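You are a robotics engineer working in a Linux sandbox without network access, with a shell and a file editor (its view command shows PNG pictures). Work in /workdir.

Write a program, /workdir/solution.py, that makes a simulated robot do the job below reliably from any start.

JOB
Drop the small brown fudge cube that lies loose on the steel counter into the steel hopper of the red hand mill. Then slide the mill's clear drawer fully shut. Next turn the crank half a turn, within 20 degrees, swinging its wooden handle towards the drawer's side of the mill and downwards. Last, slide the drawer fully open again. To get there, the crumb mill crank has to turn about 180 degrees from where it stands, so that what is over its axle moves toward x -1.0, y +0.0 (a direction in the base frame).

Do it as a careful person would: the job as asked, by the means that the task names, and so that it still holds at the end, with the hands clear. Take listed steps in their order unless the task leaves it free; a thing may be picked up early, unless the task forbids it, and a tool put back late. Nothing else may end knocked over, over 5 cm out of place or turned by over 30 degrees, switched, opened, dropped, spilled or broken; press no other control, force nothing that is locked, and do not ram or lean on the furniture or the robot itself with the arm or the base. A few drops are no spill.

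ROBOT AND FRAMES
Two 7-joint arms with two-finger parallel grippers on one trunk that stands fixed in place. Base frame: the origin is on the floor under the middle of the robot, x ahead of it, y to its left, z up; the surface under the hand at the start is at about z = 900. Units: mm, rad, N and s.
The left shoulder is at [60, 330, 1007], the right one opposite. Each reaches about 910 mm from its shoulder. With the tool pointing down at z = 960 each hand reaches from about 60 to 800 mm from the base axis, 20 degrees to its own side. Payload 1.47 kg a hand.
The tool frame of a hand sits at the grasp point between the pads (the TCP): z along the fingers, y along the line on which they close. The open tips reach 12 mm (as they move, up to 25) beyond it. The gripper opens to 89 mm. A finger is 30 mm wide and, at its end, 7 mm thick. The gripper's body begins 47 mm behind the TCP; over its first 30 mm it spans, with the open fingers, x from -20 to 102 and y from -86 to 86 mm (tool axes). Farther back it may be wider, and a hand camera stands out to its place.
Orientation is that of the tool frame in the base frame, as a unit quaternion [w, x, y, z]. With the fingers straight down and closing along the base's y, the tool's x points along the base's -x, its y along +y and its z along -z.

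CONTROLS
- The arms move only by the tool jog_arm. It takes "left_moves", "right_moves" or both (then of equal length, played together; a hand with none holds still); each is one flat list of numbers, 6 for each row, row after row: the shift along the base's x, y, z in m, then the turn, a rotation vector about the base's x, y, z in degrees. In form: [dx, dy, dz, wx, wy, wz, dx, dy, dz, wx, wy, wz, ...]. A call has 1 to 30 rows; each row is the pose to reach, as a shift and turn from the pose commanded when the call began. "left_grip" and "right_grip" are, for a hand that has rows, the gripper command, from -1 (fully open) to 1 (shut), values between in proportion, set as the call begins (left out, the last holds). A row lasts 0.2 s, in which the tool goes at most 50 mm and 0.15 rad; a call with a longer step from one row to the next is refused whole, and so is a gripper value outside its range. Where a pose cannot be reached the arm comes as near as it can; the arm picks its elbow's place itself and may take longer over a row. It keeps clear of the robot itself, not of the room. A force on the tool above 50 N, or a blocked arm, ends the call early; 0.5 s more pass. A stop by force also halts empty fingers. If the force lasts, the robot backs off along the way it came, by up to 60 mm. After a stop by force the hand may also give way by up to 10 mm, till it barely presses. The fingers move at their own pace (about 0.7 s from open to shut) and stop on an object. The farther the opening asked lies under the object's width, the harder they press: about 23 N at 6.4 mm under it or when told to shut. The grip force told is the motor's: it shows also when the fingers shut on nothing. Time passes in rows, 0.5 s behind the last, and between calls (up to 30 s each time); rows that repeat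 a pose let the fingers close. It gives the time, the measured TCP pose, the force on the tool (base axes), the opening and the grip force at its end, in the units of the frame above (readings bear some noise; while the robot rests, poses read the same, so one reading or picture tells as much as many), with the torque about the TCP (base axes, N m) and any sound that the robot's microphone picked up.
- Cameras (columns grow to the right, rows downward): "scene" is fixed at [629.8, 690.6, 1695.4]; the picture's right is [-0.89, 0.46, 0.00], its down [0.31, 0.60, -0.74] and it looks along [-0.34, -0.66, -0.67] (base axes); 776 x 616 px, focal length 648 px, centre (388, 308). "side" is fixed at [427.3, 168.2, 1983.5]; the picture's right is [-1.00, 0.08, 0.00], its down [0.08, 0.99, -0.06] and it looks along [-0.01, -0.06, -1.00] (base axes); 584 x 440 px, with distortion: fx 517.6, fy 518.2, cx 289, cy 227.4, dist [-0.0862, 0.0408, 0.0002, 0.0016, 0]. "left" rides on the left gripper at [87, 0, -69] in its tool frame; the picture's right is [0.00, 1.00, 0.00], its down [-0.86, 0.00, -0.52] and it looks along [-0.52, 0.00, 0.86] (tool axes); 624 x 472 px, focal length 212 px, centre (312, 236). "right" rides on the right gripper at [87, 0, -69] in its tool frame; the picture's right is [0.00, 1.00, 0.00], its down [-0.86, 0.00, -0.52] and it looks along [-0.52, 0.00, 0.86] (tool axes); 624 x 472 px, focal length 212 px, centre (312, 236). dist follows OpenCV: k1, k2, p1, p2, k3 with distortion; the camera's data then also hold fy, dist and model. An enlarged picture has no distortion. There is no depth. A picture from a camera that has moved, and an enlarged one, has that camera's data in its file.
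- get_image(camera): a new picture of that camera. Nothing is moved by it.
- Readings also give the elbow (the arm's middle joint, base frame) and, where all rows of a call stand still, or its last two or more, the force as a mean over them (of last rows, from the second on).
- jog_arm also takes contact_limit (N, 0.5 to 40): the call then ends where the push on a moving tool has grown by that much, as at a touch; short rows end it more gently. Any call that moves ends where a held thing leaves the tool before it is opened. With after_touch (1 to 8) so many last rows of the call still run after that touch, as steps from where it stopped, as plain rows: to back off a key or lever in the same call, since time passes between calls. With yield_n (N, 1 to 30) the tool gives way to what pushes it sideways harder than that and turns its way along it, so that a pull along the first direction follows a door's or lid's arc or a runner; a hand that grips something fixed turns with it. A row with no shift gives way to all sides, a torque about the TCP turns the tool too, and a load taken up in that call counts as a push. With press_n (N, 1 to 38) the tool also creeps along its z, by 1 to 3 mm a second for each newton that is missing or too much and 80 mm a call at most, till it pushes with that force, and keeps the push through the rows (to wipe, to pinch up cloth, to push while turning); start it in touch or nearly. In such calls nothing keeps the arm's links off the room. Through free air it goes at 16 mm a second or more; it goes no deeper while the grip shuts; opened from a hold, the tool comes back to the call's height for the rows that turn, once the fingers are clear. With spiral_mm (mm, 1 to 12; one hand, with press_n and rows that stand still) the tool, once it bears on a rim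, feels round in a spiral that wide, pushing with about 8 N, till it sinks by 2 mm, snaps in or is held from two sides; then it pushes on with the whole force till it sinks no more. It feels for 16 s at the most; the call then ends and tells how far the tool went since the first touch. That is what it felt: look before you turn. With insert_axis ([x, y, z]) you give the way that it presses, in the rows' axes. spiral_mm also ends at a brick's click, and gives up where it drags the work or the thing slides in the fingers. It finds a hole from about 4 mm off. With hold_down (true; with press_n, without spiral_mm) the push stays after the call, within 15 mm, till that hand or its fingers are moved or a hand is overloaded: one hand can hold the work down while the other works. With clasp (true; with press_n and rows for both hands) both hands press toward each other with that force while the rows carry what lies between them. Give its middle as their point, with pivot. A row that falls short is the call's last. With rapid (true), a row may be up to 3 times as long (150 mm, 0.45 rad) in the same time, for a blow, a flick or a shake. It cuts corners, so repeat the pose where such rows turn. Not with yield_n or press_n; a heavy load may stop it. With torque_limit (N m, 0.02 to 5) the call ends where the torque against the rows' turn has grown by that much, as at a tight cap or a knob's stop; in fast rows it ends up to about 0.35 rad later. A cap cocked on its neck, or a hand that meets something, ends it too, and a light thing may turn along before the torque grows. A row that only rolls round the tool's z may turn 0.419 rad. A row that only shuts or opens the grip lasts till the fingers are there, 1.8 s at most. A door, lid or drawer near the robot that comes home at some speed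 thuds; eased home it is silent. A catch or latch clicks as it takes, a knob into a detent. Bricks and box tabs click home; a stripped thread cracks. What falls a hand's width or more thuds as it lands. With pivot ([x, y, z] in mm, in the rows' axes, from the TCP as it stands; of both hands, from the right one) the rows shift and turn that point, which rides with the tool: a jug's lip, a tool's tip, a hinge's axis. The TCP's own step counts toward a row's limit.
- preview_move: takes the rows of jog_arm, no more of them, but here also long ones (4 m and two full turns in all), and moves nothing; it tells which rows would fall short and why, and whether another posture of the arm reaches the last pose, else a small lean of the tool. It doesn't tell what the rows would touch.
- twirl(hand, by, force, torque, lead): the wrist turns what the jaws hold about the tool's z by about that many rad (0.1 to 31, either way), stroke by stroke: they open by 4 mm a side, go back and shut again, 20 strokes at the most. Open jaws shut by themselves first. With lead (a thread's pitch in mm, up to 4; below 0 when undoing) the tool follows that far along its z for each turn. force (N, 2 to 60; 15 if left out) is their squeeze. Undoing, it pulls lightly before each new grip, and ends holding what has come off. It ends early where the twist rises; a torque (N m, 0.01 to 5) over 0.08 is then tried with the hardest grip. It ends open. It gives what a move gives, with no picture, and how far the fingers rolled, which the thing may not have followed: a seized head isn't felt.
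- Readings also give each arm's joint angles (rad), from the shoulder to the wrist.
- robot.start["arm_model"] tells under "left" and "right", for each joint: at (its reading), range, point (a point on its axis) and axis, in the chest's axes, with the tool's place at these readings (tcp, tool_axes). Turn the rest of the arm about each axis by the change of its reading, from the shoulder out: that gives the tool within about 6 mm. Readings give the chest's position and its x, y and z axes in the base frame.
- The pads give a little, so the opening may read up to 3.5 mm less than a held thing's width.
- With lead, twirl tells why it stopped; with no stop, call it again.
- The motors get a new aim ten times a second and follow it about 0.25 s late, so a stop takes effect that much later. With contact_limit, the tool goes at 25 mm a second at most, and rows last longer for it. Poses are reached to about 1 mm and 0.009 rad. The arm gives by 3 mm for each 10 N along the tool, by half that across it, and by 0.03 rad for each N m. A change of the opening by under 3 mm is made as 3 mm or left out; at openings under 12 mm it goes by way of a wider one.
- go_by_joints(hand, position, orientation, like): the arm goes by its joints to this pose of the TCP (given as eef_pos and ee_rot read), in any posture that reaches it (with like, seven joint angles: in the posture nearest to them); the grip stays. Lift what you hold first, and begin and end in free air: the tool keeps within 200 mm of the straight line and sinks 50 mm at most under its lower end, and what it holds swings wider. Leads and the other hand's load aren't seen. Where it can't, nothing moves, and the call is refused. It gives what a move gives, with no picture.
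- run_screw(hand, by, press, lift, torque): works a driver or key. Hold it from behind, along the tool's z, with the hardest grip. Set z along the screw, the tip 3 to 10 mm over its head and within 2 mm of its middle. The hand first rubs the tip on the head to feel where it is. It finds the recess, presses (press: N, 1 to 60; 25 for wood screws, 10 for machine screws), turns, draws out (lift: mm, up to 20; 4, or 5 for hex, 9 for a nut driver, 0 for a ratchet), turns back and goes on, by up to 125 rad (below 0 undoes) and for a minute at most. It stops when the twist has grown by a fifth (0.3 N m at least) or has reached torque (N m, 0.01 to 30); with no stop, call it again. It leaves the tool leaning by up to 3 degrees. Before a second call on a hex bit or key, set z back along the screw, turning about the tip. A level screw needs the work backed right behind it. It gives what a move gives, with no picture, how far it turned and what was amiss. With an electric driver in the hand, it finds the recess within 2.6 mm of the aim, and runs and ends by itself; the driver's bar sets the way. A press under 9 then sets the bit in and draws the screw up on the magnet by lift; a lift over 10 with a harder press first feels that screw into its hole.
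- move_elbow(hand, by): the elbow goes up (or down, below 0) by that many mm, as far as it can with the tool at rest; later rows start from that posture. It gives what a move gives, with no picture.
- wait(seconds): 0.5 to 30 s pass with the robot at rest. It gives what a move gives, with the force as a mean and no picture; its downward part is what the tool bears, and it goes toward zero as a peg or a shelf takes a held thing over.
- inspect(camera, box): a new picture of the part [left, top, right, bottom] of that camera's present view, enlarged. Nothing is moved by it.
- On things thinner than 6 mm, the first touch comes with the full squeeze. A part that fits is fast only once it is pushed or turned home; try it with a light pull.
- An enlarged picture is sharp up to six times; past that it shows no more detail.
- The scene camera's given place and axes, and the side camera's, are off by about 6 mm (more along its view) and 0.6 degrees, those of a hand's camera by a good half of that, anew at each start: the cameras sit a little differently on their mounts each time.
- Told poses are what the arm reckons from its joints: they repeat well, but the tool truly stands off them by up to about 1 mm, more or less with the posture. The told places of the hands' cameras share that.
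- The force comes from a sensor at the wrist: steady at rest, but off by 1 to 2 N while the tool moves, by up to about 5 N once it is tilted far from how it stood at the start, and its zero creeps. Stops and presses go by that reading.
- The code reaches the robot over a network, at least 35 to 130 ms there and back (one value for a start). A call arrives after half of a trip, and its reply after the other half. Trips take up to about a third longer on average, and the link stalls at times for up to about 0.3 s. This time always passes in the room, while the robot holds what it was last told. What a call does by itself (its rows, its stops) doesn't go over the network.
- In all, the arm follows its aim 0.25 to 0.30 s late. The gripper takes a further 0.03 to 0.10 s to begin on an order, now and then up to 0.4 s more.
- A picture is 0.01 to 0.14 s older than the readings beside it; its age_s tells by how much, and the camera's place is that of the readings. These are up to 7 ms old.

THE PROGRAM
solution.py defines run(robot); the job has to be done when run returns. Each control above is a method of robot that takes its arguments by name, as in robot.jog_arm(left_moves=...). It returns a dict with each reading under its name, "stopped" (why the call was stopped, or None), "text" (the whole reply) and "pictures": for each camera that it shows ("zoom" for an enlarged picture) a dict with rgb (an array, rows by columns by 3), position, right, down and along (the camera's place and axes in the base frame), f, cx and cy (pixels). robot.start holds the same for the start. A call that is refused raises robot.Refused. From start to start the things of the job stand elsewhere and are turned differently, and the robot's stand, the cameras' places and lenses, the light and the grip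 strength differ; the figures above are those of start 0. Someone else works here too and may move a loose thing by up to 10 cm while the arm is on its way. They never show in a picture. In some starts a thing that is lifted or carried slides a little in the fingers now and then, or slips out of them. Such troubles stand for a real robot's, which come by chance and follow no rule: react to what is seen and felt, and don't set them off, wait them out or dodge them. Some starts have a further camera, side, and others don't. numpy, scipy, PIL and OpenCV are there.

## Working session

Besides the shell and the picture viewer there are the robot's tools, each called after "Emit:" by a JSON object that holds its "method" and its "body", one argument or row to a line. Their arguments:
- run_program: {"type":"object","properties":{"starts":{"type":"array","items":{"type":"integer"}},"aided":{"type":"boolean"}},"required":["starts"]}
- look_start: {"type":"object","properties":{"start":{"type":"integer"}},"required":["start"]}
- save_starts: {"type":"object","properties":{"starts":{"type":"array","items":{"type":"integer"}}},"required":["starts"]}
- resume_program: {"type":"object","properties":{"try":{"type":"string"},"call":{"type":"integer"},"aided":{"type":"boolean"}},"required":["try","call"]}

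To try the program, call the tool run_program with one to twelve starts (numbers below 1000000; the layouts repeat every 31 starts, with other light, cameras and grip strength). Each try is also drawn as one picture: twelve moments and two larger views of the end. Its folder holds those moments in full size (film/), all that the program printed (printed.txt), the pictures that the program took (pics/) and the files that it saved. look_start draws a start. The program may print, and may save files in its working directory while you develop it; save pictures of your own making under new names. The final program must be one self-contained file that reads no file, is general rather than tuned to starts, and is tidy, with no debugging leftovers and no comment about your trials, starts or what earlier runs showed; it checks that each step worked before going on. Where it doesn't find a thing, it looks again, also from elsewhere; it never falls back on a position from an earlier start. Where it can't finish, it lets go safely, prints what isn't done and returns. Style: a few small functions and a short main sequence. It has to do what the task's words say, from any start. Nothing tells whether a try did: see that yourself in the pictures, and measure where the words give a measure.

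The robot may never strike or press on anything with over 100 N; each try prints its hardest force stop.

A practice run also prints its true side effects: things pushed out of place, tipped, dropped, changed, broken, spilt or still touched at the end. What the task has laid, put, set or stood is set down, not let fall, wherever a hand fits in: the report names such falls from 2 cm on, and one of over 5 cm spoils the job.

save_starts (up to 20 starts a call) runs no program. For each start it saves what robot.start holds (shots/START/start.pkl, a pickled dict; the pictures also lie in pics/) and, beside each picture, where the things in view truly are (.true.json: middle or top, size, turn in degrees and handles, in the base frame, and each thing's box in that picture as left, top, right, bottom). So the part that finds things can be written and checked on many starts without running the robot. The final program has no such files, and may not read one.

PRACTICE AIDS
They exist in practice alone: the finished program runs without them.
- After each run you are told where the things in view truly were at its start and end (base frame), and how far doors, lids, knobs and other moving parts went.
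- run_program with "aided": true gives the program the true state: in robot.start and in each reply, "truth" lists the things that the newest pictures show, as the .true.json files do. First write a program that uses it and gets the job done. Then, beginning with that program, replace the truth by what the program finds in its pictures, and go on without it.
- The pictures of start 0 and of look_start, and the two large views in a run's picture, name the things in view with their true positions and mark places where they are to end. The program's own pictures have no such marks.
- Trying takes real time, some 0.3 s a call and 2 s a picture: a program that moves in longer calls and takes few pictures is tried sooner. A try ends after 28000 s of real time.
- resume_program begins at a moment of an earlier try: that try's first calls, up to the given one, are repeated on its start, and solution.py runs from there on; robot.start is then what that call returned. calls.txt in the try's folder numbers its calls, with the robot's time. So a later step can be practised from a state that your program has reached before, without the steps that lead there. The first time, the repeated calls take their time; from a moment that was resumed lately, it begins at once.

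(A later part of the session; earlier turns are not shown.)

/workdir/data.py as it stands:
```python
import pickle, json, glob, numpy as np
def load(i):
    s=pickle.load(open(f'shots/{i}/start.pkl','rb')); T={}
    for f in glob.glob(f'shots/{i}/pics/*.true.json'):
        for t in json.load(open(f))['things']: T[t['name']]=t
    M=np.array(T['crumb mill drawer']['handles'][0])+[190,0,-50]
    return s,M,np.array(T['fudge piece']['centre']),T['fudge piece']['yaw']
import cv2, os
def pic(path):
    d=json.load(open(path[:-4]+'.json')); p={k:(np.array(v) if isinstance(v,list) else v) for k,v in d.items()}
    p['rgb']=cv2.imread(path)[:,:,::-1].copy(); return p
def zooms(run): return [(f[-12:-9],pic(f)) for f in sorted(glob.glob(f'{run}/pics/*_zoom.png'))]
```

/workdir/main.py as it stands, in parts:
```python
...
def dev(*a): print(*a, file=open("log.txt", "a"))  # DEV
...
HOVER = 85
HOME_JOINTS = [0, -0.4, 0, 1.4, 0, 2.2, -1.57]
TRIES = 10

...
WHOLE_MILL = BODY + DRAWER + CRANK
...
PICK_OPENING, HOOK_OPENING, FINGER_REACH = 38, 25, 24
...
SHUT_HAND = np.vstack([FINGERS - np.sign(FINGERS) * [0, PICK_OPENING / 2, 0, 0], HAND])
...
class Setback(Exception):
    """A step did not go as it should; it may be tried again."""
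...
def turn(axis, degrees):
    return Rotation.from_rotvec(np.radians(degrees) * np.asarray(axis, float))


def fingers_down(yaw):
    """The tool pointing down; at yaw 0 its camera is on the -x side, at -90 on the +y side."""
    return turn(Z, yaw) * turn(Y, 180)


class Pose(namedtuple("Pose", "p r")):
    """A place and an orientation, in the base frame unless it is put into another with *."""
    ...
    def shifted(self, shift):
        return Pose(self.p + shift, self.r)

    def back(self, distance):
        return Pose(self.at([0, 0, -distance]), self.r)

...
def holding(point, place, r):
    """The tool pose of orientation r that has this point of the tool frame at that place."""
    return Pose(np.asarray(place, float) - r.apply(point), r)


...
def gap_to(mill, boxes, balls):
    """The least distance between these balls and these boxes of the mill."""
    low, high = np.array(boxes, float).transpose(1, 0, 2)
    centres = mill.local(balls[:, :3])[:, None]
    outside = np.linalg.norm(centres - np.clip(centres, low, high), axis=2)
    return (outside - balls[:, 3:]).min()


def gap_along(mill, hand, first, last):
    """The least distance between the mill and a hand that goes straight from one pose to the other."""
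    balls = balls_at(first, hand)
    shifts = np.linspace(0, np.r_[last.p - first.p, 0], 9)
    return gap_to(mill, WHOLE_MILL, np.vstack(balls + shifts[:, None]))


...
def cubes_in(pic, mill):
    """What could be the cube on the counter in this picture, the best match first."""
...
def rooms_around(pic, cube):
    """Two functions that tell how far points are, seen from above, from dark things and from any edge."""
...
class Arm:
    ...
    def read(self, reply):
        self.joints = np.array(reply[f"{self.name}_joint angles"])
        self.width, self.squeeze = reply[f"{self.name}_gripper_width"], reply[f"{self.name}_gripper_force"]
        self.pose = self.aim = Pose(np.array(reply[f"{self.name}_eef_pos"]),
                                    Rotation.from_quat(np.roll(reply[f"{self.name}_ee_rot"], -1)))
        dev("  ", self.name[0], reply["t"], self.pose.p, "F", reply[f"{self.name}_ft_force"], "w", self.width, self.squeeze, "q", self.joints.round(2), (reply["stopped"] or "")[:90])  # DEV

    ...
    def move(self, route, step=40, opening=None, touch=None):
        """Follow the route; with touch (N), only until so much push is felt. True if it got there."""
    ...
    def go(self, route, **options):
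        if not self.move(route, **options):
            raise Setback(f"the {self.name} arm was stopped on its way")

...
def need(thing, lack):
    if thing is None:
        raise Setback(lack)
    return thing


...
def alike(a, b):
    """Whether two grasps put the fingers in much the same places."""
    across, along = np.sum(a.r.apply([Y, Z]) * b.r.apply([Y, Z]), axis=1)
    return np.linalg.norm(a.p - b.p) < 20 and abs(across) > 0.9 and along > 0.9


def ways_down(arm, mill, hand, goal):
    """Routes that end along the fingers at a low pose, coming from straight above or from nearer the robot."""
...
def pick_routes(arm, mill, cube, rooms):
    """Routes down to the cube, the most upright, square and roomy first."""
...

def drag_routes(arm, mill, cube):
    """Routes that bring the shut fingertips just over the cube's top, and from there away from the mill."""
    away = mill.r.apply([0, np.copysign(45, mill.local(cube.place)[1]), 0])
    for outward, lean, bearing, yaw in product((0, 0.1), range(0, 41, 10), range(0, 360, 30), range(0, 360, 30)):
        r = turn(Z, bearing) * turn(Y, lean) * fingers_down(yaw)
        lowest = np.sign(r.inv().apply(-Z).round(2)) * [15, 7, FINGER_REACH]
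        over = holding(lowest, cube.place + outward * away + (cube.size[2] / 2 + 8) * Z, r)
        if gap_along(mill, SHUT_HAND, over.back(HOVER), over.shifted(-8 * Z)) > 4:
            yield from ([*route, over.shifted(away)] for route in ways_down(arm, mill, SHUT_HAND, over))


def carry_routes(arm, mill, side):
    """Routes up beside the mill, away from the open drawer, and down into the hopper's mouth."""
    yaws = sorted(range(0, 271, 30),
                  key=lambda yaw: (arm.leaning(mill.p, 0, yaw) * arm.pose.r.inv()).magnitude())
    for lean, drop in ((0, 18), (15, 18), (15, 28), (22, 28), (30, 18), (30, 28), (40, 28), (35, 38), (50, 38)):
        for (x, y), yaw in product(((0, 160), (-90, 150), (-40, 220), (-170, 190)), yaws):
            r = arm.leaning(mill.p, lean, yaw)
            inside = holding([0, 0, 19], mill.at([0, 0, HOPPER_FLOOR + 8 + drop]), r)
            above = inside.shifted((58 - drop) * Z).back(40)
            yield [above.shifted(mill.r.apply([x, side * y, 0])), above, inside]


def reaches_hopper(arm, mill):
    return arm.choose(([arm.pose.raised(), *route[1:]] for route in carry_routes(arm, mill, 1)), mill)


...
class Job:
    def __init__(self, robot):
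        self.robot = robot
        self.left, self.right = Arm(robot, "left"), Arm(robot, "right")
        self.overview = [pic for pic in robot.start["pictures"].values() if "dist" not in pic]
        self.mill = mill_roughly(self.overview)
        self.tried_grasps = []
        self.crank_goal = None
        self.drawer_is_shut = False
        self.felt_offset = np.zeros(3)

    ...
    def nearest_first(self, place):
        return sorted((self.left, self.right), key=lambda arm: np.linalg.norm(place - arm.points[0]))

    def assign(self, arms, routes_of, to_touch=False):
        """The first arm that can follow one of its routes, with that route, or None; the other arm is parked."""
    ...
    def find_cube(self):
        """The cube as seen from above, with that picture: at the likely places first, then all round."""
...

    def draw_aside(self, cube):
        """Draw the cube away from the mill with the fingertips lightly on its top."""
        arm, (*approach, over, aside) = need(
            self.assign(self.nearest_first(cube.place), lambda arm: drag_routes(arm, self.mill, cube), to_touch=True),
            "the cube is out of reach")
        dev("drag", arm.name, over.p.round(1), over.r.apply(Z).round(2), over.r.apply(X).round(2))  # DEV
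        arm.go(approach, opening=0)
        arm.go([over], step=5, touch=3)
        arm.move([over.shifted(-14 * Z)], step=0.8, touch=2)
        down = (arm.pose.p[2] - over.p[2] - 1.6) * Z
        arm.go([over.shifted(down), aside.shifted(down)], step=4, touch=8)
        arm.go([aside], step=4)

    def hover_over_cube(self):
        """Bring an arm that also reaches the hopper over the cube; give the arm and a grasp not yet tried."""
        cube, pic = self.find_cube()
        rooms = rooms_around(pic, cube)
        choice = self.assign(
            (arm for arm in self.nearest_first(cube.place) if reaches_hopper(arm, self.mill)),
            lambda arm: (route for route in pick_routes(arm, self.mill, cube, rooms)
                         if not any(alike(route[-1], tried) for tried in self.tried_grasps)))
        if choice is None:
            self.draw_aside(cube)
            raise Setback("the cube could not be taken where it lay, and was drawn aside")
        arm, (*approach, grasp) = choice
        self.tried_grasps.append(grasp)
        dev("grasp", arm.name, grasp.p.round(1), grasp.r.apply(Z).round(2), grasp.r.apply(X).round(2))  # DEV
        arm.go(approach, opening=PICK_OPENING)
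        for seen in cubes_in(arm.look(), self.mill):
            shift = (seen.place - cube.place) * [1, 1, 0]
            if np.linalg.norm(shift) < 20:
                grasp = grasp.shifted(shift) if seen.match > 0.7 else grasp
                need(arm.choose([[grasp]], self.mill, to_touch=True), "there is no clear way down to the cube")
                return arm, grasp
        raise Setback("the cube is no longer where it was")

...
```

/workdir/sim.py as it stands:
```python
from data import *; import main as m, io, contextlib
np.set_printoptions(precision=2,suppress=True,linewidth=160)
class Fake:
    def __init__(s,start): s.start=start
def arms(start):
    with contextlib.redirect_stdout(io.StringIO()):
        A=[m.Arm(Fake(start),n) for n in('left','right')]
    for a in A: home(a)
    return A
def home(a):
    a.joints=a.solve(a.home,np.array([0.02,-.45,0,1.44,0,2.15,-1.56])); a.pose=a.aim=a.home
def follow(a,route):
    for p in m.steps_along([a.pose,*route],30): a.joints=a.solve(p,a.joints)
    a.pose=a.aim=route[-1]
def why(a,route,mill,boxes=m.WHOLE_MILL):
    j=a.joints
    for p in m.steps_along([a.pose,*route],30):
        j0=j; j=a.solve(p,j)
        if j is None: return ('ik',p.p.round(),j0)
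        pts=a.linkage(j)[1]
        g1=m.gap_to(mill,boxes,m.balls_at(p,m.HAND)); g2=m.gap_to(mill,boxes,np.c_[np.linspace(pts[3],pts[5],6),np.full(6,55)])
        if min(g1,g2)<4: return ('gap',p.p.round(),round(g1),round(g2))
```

View /workdir/v/a.png

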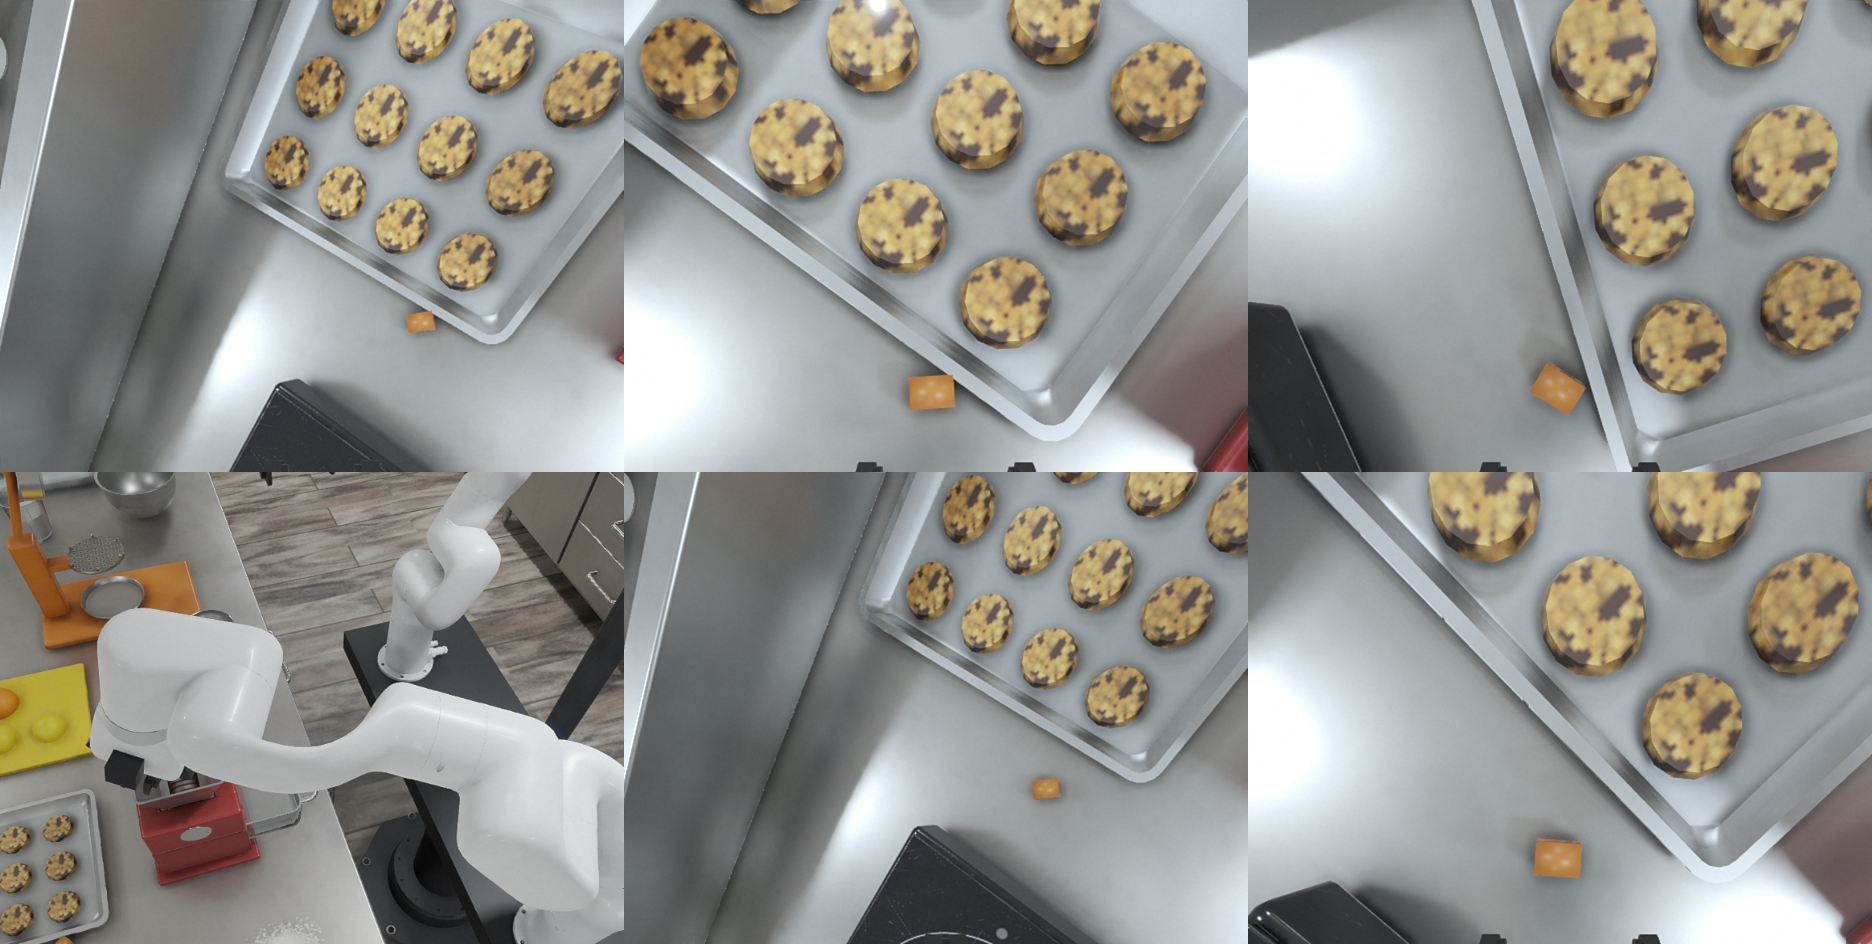

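```bash
cd /workdir; cp main.py main_v19.py; python - <<'E'
s=open('main.py').read()
a=s.index('def drag_routes'); b=s.index('def carry_routes')
s=s[:a]+'''def roomy_shifts(mill, cube, rooms):
    """The three short shifts over the counter that give the cube the most room, best towards the robot."""
    def room_at(place):
        return min(gap_to(mill, WHOLE_MILL, np.c_[[place], 0]), 45, *(room([place])[0] for room in rooms))

    shifts = [turn(Z, bearing).apply(45 * X) for bearing in range(0, 360, 30)]
    return sorted(shifts, key=lambda shift: 0.1 * shift[0] - sum(
        room_at(cube.place + part * shift) for part in (0.6, 1, 1.4)))[:3]


def drag_routes(arm, mill, cube, rooms):
    """Routes that bring the shut fingertips just over the cube's top, and from there to where there is room."""
    for away, outward, lean, bearing, yaw in product(roomy_shifts(mill, cube, rooms), (0, 0.1), range(0, 41, 10),
                                                     range(0, 360, 30), range(0, 360, 30)):
        r = turn(Z, bearing) * turn(Y, lean) * fingers_down(yaw)
        lowest = np.sign(r.inv().apply(-Z).round(2)) * [15, 7, FINGER_REACH]
        over = holding(lowest, cube.place + outward * away + (cube.size[2] / 2 + 8) * Z, r)
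        touch = over.shifted(-8 * Z)
        if min(gap_along(mill, SHUT_HAND, touch, end) for end in (over.back(HOVER), touch.shifted(away))) > 4:
            yield from ([*route, over.shifted(away)] for route in ways_down(arm, mill, SHUT_HAND, over))


'''+s[b:]
a=s.index('    def draw_aside'); b=s.index('        arm, (*approach, grasp) = choice')
s=s[:a]+'''    def draw_aside(self, cube, rooms):
        """Draw the cube into the open with the fingertips lightly on its top."""
        arm, (*approach, over, aside) = need(
            self.assign(self.nearest_first(cube.place), lambda arm: drag_routes(arm, self.mill, cube, rooms),
                        to_touch=True), "the cube is out of reach")
        dev("drag", arm.name, over.p.round(1), over.r.apply(Z).round(2), over.r.apply(X).round(2), (aside.p - over.p).round())  # DEV
        arm.go(approach, opening=0)
        arm.go([over], step=5, touch=3)
        arm.move([over.shifted(-14 * Z)], step=0.8, touch=2)
        down = (arm.pose.p[2] - over.p[2] - 1.6) * Z
        arm.go([over.shifted(down), aside.shifted(down)], step=4, touch=8)
        arm.go([aside], step=4)

    def hover_over_cube(self):
        """Bring an arm that also reaches the hopper over the cube; give the arm and a grasp not yet tried."""
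        cube, pic = self.find_cube()
        rooms = rooms_around(pic, cube)
        self.cube_places.append(cube.place)
        visits = sum(np.linalg.norm(place - cube.place) < 15 for place in self.cube_places)
        choice = visits % 3 and self.assign(
            (arm for arm in self.nearest_first(cube.place) if reaches_hopper(arm, self.mill)),
            lambda arm: (route for route in pick_routes(arm, self.mill, cube, rooms)
                         if not any(alike(route[-1], tried) for tried in self.tried_grasps)))
        if not choice:
            self.draw_aside(cube, rooms)
            raise Setback("the cube could not be taken where it lay, and was drawn aside")
'''+s[b:]
s=s.replace('''        """Bring an arm that also reaches the hopper over the cube; give the arm and a grasp not yet tried."""
''','''        """Bring an arm that also reaches the hopper over the cube; give the arm and a grasp not yet tried.

        Where there is no such grasp, or two have failed at this place, the cube is drawn aside instead.
        """
''')
s=s.replace("        self.tried_grasps = []\n","        self.cube_places, self.tried_grasps = [], []\n")
s=s.replace("TRIES = 10","TRIES = 12")
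open('main.py','w').write(s)
E
cp main.py solution.py; cat t12.py
cat > t24.py <<'E'
from sim import *
for path,M in (('runs/026_start999999/pics/066_zoom.png',(580,20)),('runs/026_start999999/pics/187_zoom.png',(580,20))):
    p=pic(path); mill=m.Pose(np.array([*M,900.]),m.turn(m.Z,0)); c=m.cubes_in(p,mill)[0]
    print(c.place,np.round(m.roomy_shifts(mill,c,m.rooms_around(p,c))).tolist())
for d in sorted(glob.glob('runs/02[3456]_*')):
    s,M,C,yaw=load(int(d.split('start')[1])%31); mill=m.Pose(M*1.,m.turn(m.Z,0))
    for n,p in zooms(d)[1:3]:
        cs=m.cubes_in(p,mill)
        if cs and cs[0].match>.8 and p['position'][2]>1200:
            c=cs[0]; print(d[5:],(c.place-M)[:2].round(),np.round(m.roomy_shifts(mill,c,m.rooms_around(p,c)))[:,:2].astype(int).tolist()); break
E
python t24.py; rm -f log.txt
```

```text
from sim import *; import time, sys
from multiprocessing import Pool
m.dev=lambda *a:None
s=load(0)[0]
free=[lambda p: np.full(len(p),100.)]*2
def plan(M,F,yaw):
    L,R=arms(s); mill=m.Pose(np.array(M,float),m.turn(m.Z,0)); cube=m.Cube(1,np.array(F,float),yaw%90,(22,22,16)); t=time.time(); out='none'
    for a in sorted((L,R),key=lambda a:np.linalg.norm(F-a.points[0])):
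        if a.choose(([a.pose.raised(),*route[1:]] for route in m.carry_routes(a,mill,1)),mill):
            r=a.choose(m.pick_routes(a,mill,cube,free),mill)
            if r:
                follow(a,r[:-1]); c=a.choose(m.carry_routes(a,mill,np.sign(F[1]-M[1])),mill)
                y=r[-1].r.apply(m.Y); sk=(np.degrees(np.arctan2(y[1],y[0]))-yaw+45)%90-45
                out=f"{a.name} z{r[-1].r.apply(m.Z)} x{r[-1].r.apply(m.X)} roll{np.degrees(np.arcsin(y[2])):.0f} skew{sk:.0f} carry {c and c[-1].r.apply(m.Z)}"; break
    if out=='none':
        for a in sorted((L,R),key=lambda a:np.linalg.norm(F-a.points[0])):
            r=a.choose(m.drag_routes(a,mill,cube),mill,True)
            if r: out=f"DRAG {a.name} z{r[-1].r.apply(m.Z)} x{r[-1].r.apply(m.X)}"; break
    return f"{np.array(M[:2])} {(np.array(F)-M)[:2].round()} {yaw%90:.0f} {out} {time.time()-t:.1f}s"
if __name__=='__main__':
    jobs=[load(i)[1:] for i in range(21)]
    with Pool(4) as p:
        for r in p.starmap(plan,jobs): print(r)
[799.6  161.13 911.  ] [[0.0, 45.0, 0.0], [-22.0, 39.0, 0.0], [23.0, 39.0, 0.0]]
[802.95 185.95 911.  ] [[-39.0, 22.0, 0.0], [-22.0, 39.0, 0.0], [39.0, 22.0, 0.0]]
023_start75 [-105.   88.] [[-22, 39], [-39, 22], [0, 45]]
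024_start101 [-141.  158.] [[-22, 39], [-23, -39], [39, -23]]
024_start102 [-117.   99.] [[-22, 39], [-39, 22], [0, 45]]
024_start103 [-84. 381.] [[-45, 0], [-39, 22], [-39, -23]]
024_start104 [164. 167.] [[-45, 0], [-39, 22], [-22, 39]]
024_start105 [  7. 146.] [[-45, 0], [-39, 22], [0, 45]]
024_start93 [-167.  240.] [[0, 45], [0, -45], [23, 39]]
024_start94 [-192.  177.] [[39, -23], [45, 0], [23, 39]]
024_start95 [ 28. 149.] [[-45, 0], [-39, 22], [-22, 39]]
024_start96 [-152.  104.] [[0, 45], [23, 39], [39, 22]]
024_start97 [-89. 348.] [[-45, 0], [-39, 22], [-39, -23]]
024_start98 [149. 163.] [[-45, 0], [-39, 22], [-39, -23]]
024_start99 [-190.  385.] [[39, 22], [39, -23], [45, 0]]
025_start106 [-179.   92.] [[23, 39], [39, 22], [0, 45]]
025_start107 [-25. 206.] [[0, -45], [23, -39], [-23, -39]]
025_start108 [-119.  118.] [[-22, 39], [-39, 22], [39, 22]]
025_start109 [ 43. 221.] [[-39, -23], [-23, -39], [0, -45]]
025_start110 [ 93. 146.] [[-45, 0], [-39, 22], [-22, 39]]
025_start111 [  8. 161.] [[-45, 0], [-39, -23], [23, 39]]
025_start112 [-96. 134.] [[-45, 0], [-39, 22], [-39, -23]]
025_start113 [-118.  101.] [[-39, 22], [-22, 39], [0, 45]]
025_start124 [-165.  244.] [[0, 45], [0, -45], [23, 39]]
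025_start131 [ 12. 127.] [[-22, 39], [0, 45], [-39, 22]]
025_start162 [  4. 126.] [[-39, 22], [-22, 39], [0, 45]]
025_start97 [-89. 348.] [[-45, 0], [-39, 22], [-39, -23]]
026_start12345 [  4. 131.] [[-22, 39], [0, 45], [-39, 22]]
026_start23456 [-114.  105.] [[-39, 22], [-22, 39], [0, 45]]
026_start34567 [ 30. 150.] [[-45, 0], [-39, 22], [-22, 39]]
026_start5003 [  5. 141.] [[-45, 0], [-39, 22], [0, 45]]
026_start6121 [-23. 205.] [[0, -45], [23, -39], [-23, -39]]
026_start67890 [-168.  245.] [[0, 45], [0, -45], [23, -39]]
026_start7300 [-125.  118.] [[-22, 39], [-39, 22], [39, 22]]
026_start78901 [-190.  387.] [[39, 22], [39, -23], [45, 0]]
026_start808080 [-154.  102.] [[0, 45], [23, 39], [39, 22]]
026_start8449 [ 97. 142.] [[-45, 0], [-39, 22], [-22, 39]]
026_start9001 [158. 167.] [[-45, 0], [-39, 22], [-22, 39]]
026_start999999 [-197.  181.] [[39, -23], [45, 0], [23, 39]]
```

```bash
cd /workdir; sed -i 's/m.drag_routes(a,mill,cube)/m.drag_routes(a,mill,cube,free)/; s/x{r\[-1\].r.apply(m.X)}"; break/away{(r[-1].p-r[-2].p).round()}"; break/' t12.py; python t13.py 3 tight 2>&1 | grep -v carry | cut -c1-120; rm -f log.txt; grep -n "" runs/026_start999999/calls.txt | sed -n 44,52p
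```

```text
[480. -80.] [-148.   80.] 63 DRAG right z[ 0.15  0.09 -0.98] away[-22.  39.   0.] 0.7s
[630.  20.] [-93.  83.] 3 DRAG left z[-0.   -0.64 -0.77] away[-39.  22.   0.] 1.0s
[530.  70.] [97. 76.] 65 DRAG left z[-0.25 -0.43 -0.87] away[45.  0.  0.] 0.4s
[580. -80.] [56. 97.] 76 DRAG left z[-0.   -0.64 -0.77] away[ 0. 45.  0.] 0.9s
[ 730. -230.] [-176.   81.] 36 DRAG right z[-0. -0. -1.] away[-22.  39.   0.] 0.2s
[630. 120.] [99. 26.] 17 none 5.9s
[580. -80.] [61. 93.] 49 DRAG left z[-0.   -0.64 -0.77] away[ 0. 45.  0.] 0.9s
[630.  70.] [-154.   80.] 18 DRAG left z[ 0.34 -0.   -0.94] away[-22.  39.   0.] 1.0s
[ 730. -230.] [-95.  79.] 18 DRAG right z[ 0.43 -0.25 -0.87] away[-22.  39.   0.] 0.3s
[480.  70.] [101.  27.] 49 none 3.3s
[480. 120.] [11. 98.] 43 DRAG left z[-0.32 -0.56 -0.77] away[ 0. 45.  0.] 0.9s
[630.  20.] [-159.   80.] 64 DRAG left z[ 0.34 -0.   -0.94] away[-22.  39.   0.] 1.0s
[630. -80.] [-101.   76.] 13 DRAG right z[ 0.43 -0.25 -0.87] away[-22.  39.   0.] 1.4s
[ 730. -230.] [99. 70.] 80 none 3.3s
[530. -80.] [-108.   75.] 28 DRAG right z[ 0.43 -0.25 -0.87] away[-22.  39.   0.] 0.4s
[630.  20.] [-103.   80.] 87 DRAG left z[-0.   -0.5  -0.87] away[-22.  39.   0.] 0.9s
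[530. -80.] [104.  61.] 51 DRAG left z[-0.   -0.64 -0.77] away[39. 22.  0.] 2.1s
[ 730. -230.] [28. 95.] 77 none 3.3s
[480.  70.] [-155.   81.] 12 DRAG left z[-0. -0. -1.] away[-22.  39.   0.] 0.3s
[580. -80.] [-96.  75.] 65 DRAG right z[ 0.43 -0.25 -0.87] away[-22.  39.   0.] 0.8s
[580. -80.] [96. 61.] 15 DRAG left z[-0.   -0.64 -0.77] away[45.  0.  0.] 2.4s
[ 730. -230.] [-125.   77.] 30 DRAG right z[ 0.43 -0.25 -0.87] away[ 0. 45.  0.] 0.3s
[530.  70.] [10. 94.] 12 DRAG left z[-0.32 -0.56 -0.77] away[ 0. 45.  0.] 0.5s
[630. -80.] [-140.   77.] 19 DRAG right z[ 0.15  0.09 -0.98] away[ 0. 45.  0.] 1.2s
[ 730. -230.] [-97.  85.] 17 DRAG right z[ 0.25 -0.43 -0.87] away[-22.  39.   0.] 0.4s
[580. 120.] [98. 55.] 38 DRAG left z[-0.   -0.64 -0.77] away[45.  0.  0.] 1.2s
[480.  70.] [-151.   80.] 20 DRAG left z[ 0.09  0.15 -0.98] away[-22.  39.   0.] 0.4s
[530.  70.] [-96.  83.] 27 DRAG left z[-0.   -0.5  -0.87] away[-22.  39.   0.] 0.4s
[ 730. -230.] [98. 80.] 86 none 3.2s
[630.  20.] [-133.   75.] 16 DRAG left z[ 0.43 -0.25 -0.87] away[ 0. 45.  0.] 0.9s
[580. 120.] [-103.   74.] 5 DRAG left z[ 0.56 -0.32 -0.77] away[-22.  39.   0.] 1.1s
[630. 120.] [102.  59.] 88 none 5.6s
44:44 77.0 s jog_arm
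45:45 77.0 s inspect
46:46 77.2 s get_image
47:47 77.3 s get_image
48:48 77.4 s get_image
49:49 80.5 s jog_arm
50:50 80.5 s inspect
51:51 80.7 s get_image
52:52 83.8 s jog_arm
```

```bash
cd /workdir; sed -i 's/The three short shifts over/The few short shifts over/; s/for part in (0.6, 1, 1.4)))\[:3\]/for part in (0.6, 1, 1.4)))[:5]/' main.py; cp main.py solution.py; grep -n "1.4)))" main.py
```

```text
484:        room_at(cube.place + part * shift) for part in (0.6, 1, 1.4)))[:5]
```

Emit:
{"method": "resume_program", "body": {
  "try": "runs/026_start999999",
  "call": 46
}}

```text
start 999999: the program ran to its end; ended at 283 s after 115 calls; force stops 0; side effects: none; picture: runs/027_start999999/film.png
truly, at the start (base frame, mm): fudge piece middle [386.0, 200.0, 908.0], turned -116.0 degrees; crumb mill hopper top [580.0, 20.0, 1065.0], turned -90.0 degrees; crumb mill drawer middle [476.0, 20.0, 939.0], slid to 90.0 (shut 0.0, open 90.0); crumb mill crank middle [580.0, 6.0, 1036.0], turned to 0.0 degrees (shut 0.0, open 360.0)
truly, at the end (base frame, mm): fudge piece middle [567.0, 38.0, 1070.0], turned 180.0 degrees; crumb mill hopper top [580.0, 20.0, 1065.0], turned -90.0 degrees; crumb mill drawer middle [477.0, 20.0, 939.0], slid to 89.8 (shut 0.0, open 90.0); crumb mill crank middle [580.0, 6.0, 1024.0], turned to 182.9 degrees (shut 0.0, open 360.0); juice beaker middle [478.0, -350.0, 937.0], turned 180.0 degrees; induction plate heat dial middle [539.0, 340.0, 937.0], turned to 210.0 degrees (shut 210.0, open 0.0)
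truly, parts that move: crumb mill drawer slides from 0 (shut) to 90 (open) mm: 90 at the start, -0 to 90 on the way, 89.8 at the end; crumb mill crank turns from 0 (shut) to 360 (open) degrees: 0 at the start, 0 to 182.9 on the way, 182.9 at the end; induction plate heat dial turns from 210 (shut) to 0 (open) degrees: 210 at the start, 210 to 210 on the way, 210 at the end; sugar cupboard door turns from 0 (shut) to 110 (open) degrees: 0 at the start, 0 to 0 on the way, 0 at the end; citrus press lever turns from 80 (shut) to 0 (open) degrees: 80 at the start, 80 to 80 on the way, 80 at the end; whisk drawer slides from 0 (shut) to 595 (open) mm: 0 at the start, 0 to 0 on the way, 0 at the end
feed_hopper: the left arm was stopped on its way
feed_hopper: the left arm was stopped on its way
Done.
```

Emit:
{"method": "resume_program", "body": {
  "try": "runs/017_start75",
  "call": 23
}}

```text
start 75: the program ran to its end; ended at 196 s after 74 calls; force stops 0; side effects: none; picture: runs/028_start75/film.png
truly, at the start (base frame, mm): fudge piece middle [351.0, 164.0, 908.0], turned -172.0 degrees; crumb mill hopper top [530.0, 70.0, 1065.0], turned -90.0 degrees; crumb mill drawer middle [426.0, 70.0, 939.0], slid to 90.0 (shut 0.0, open 90.0); crumb mill crank middle [530.0, 56.0, 1036.0], turned to 0.0 degrees (shut 0.0, open 360.0); crumb mill middle [530.0, 70.0, 1017.0], turned -90.0 degrees
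truly, at the end (base frame, mm): fudge piece middle [515.0, 90.0, 1072.0], turned 0.0 degrees; crumb mill hopper top [530.0, 70.0, 1065.0], turned -90.0 degrees; crumb mill drawer middle [426.0, 70.0, 939.0], slid to 90.0 (shut 0.0, open 90.0); crumb mill crank middle [530.0, 56.0, 1024.0], turned to 177.4 degrees (shut 0.0, open 360.0); juice beaker middle [428.0, -300.0, 937.0], turned 180.0 degrees; citrus press lever middle [665.0, -490.0, 1280.0], turned to 80.0 degrees (shut 80.0, open 0.0); induction plate heat dial middle [489.0, 390.0, 937.0], turned to 210.0 degrees (shut 210.0, open 0.0)
truly, parts that move: crumb mill drawer slides from 0 (shut) to 90 (open) mm: 90 at the start, -0 to 90 on the way, 90 at the end; crumb mill crank turns from 0 (shut) to 360 (open) degrees: 0 at the start, 0 to 177.4 on the way, 177.4 at the end; induction plate heat dial turns from 210 (shut) to 0 (open) degrees: 210 at the start, 210 to 210 on the way, 210 at the end; citrus press lever turns from 80 (shut) to 0 (open) degrees: 80 at the start, 80 to 80 on the way, 80 at the end; sugar cupboard door turns from 0 (shut) to 110 (open) degrees: 0 at the start, 0 to 0 on the way, 0 at the end; whisk drawer slides from 0 (shut) to 595 (open) mm: 0 at the start, 0 to 0 on the way, 0 at the end
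feed_hopper: the cube could not be taken where it lay, and was drawn aside
Done.
```

Emit:
{"method": "resume_program", "body": {
  "try": "runs/017_start69",
  "call": 35
}}

```text
start 69: the program ran to its end; ended at 271 s after 102 calls; force stops 0; side effects: none; picture: runs/029_start69/film.png
truly, at the start (base frame, mm): fudge piece middle [735.0, -100.0, 908.0], turned 87.0 degrees; crumb mill hopper top [730.0, -230.0, 1065.0], turned -90.0 degrees; crumb mill drawer middle [626.0, -230.0, 939.0], slid to 90.0 (shut 0.0, open 90.0); crumb mill crank middle [730.0, -244.0, 1036.0], turned to 0.0 degrees (shut 0.0, open 360.0)
truly, at the end (base frame, mm): crumb mill hopper top [730.0, -230.0, 1065.0], turned -90.0 degrees; crumb mill drawer middle [626.0, -230.0, 939.0], slid to 89.9 (shut 0.0, open 90.0); crumb mill crank middle [729.0, -244.0, 1024.0], turned to 175.9 degrees (shut 0.0, open 360.0)
truly, parts that move: crumb mill drawer slides from 0 (shut) to 90 (open) mm: 90 at the start, -0 to 90 on the way, 89.9 at the end; crumb mill crank turns from 0 (shut) to 360 (open) degrees: 0 at the start, 0 to 175.9 on the way, 175.9 at the end; induction plate heat dial turns from 210 (shut) to 0 (open) degrees: 210 at the start, 210 to 210 on the way, 210 at the end; citrus press lever turns from 80 (shut) to 0 (open) degrees: 80 at the start, 80 to 80 on the way, 80 at the end; whisk drawer slides from 0 (shut) to 595 (open) mm: 0 at the start, 0 to 0 on the way, 0 at the end
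feed_hopper: there is no clear way down to the cube
feed_hopper: the cube could not be taken where it lay, and was drawn aside
feed_hopper: there is no clear way down to the cube
Done.
```

```bash
cd /workdir && grep -v '# DEV' main.py > solution.py && wc -l main.py solution.py && python -c "import solution" && awk 'length>118' solution.py | wc -l && grep -n -i 'dev\b\|start [0-9]\|trial\|log.txt\|open(' solution.py; python -m pyflakes solution.py 2>&1 | head
```

```text
  793 main.py
  781 solution.py
 1574 total
0
python3.13: No module named pyflakes
```

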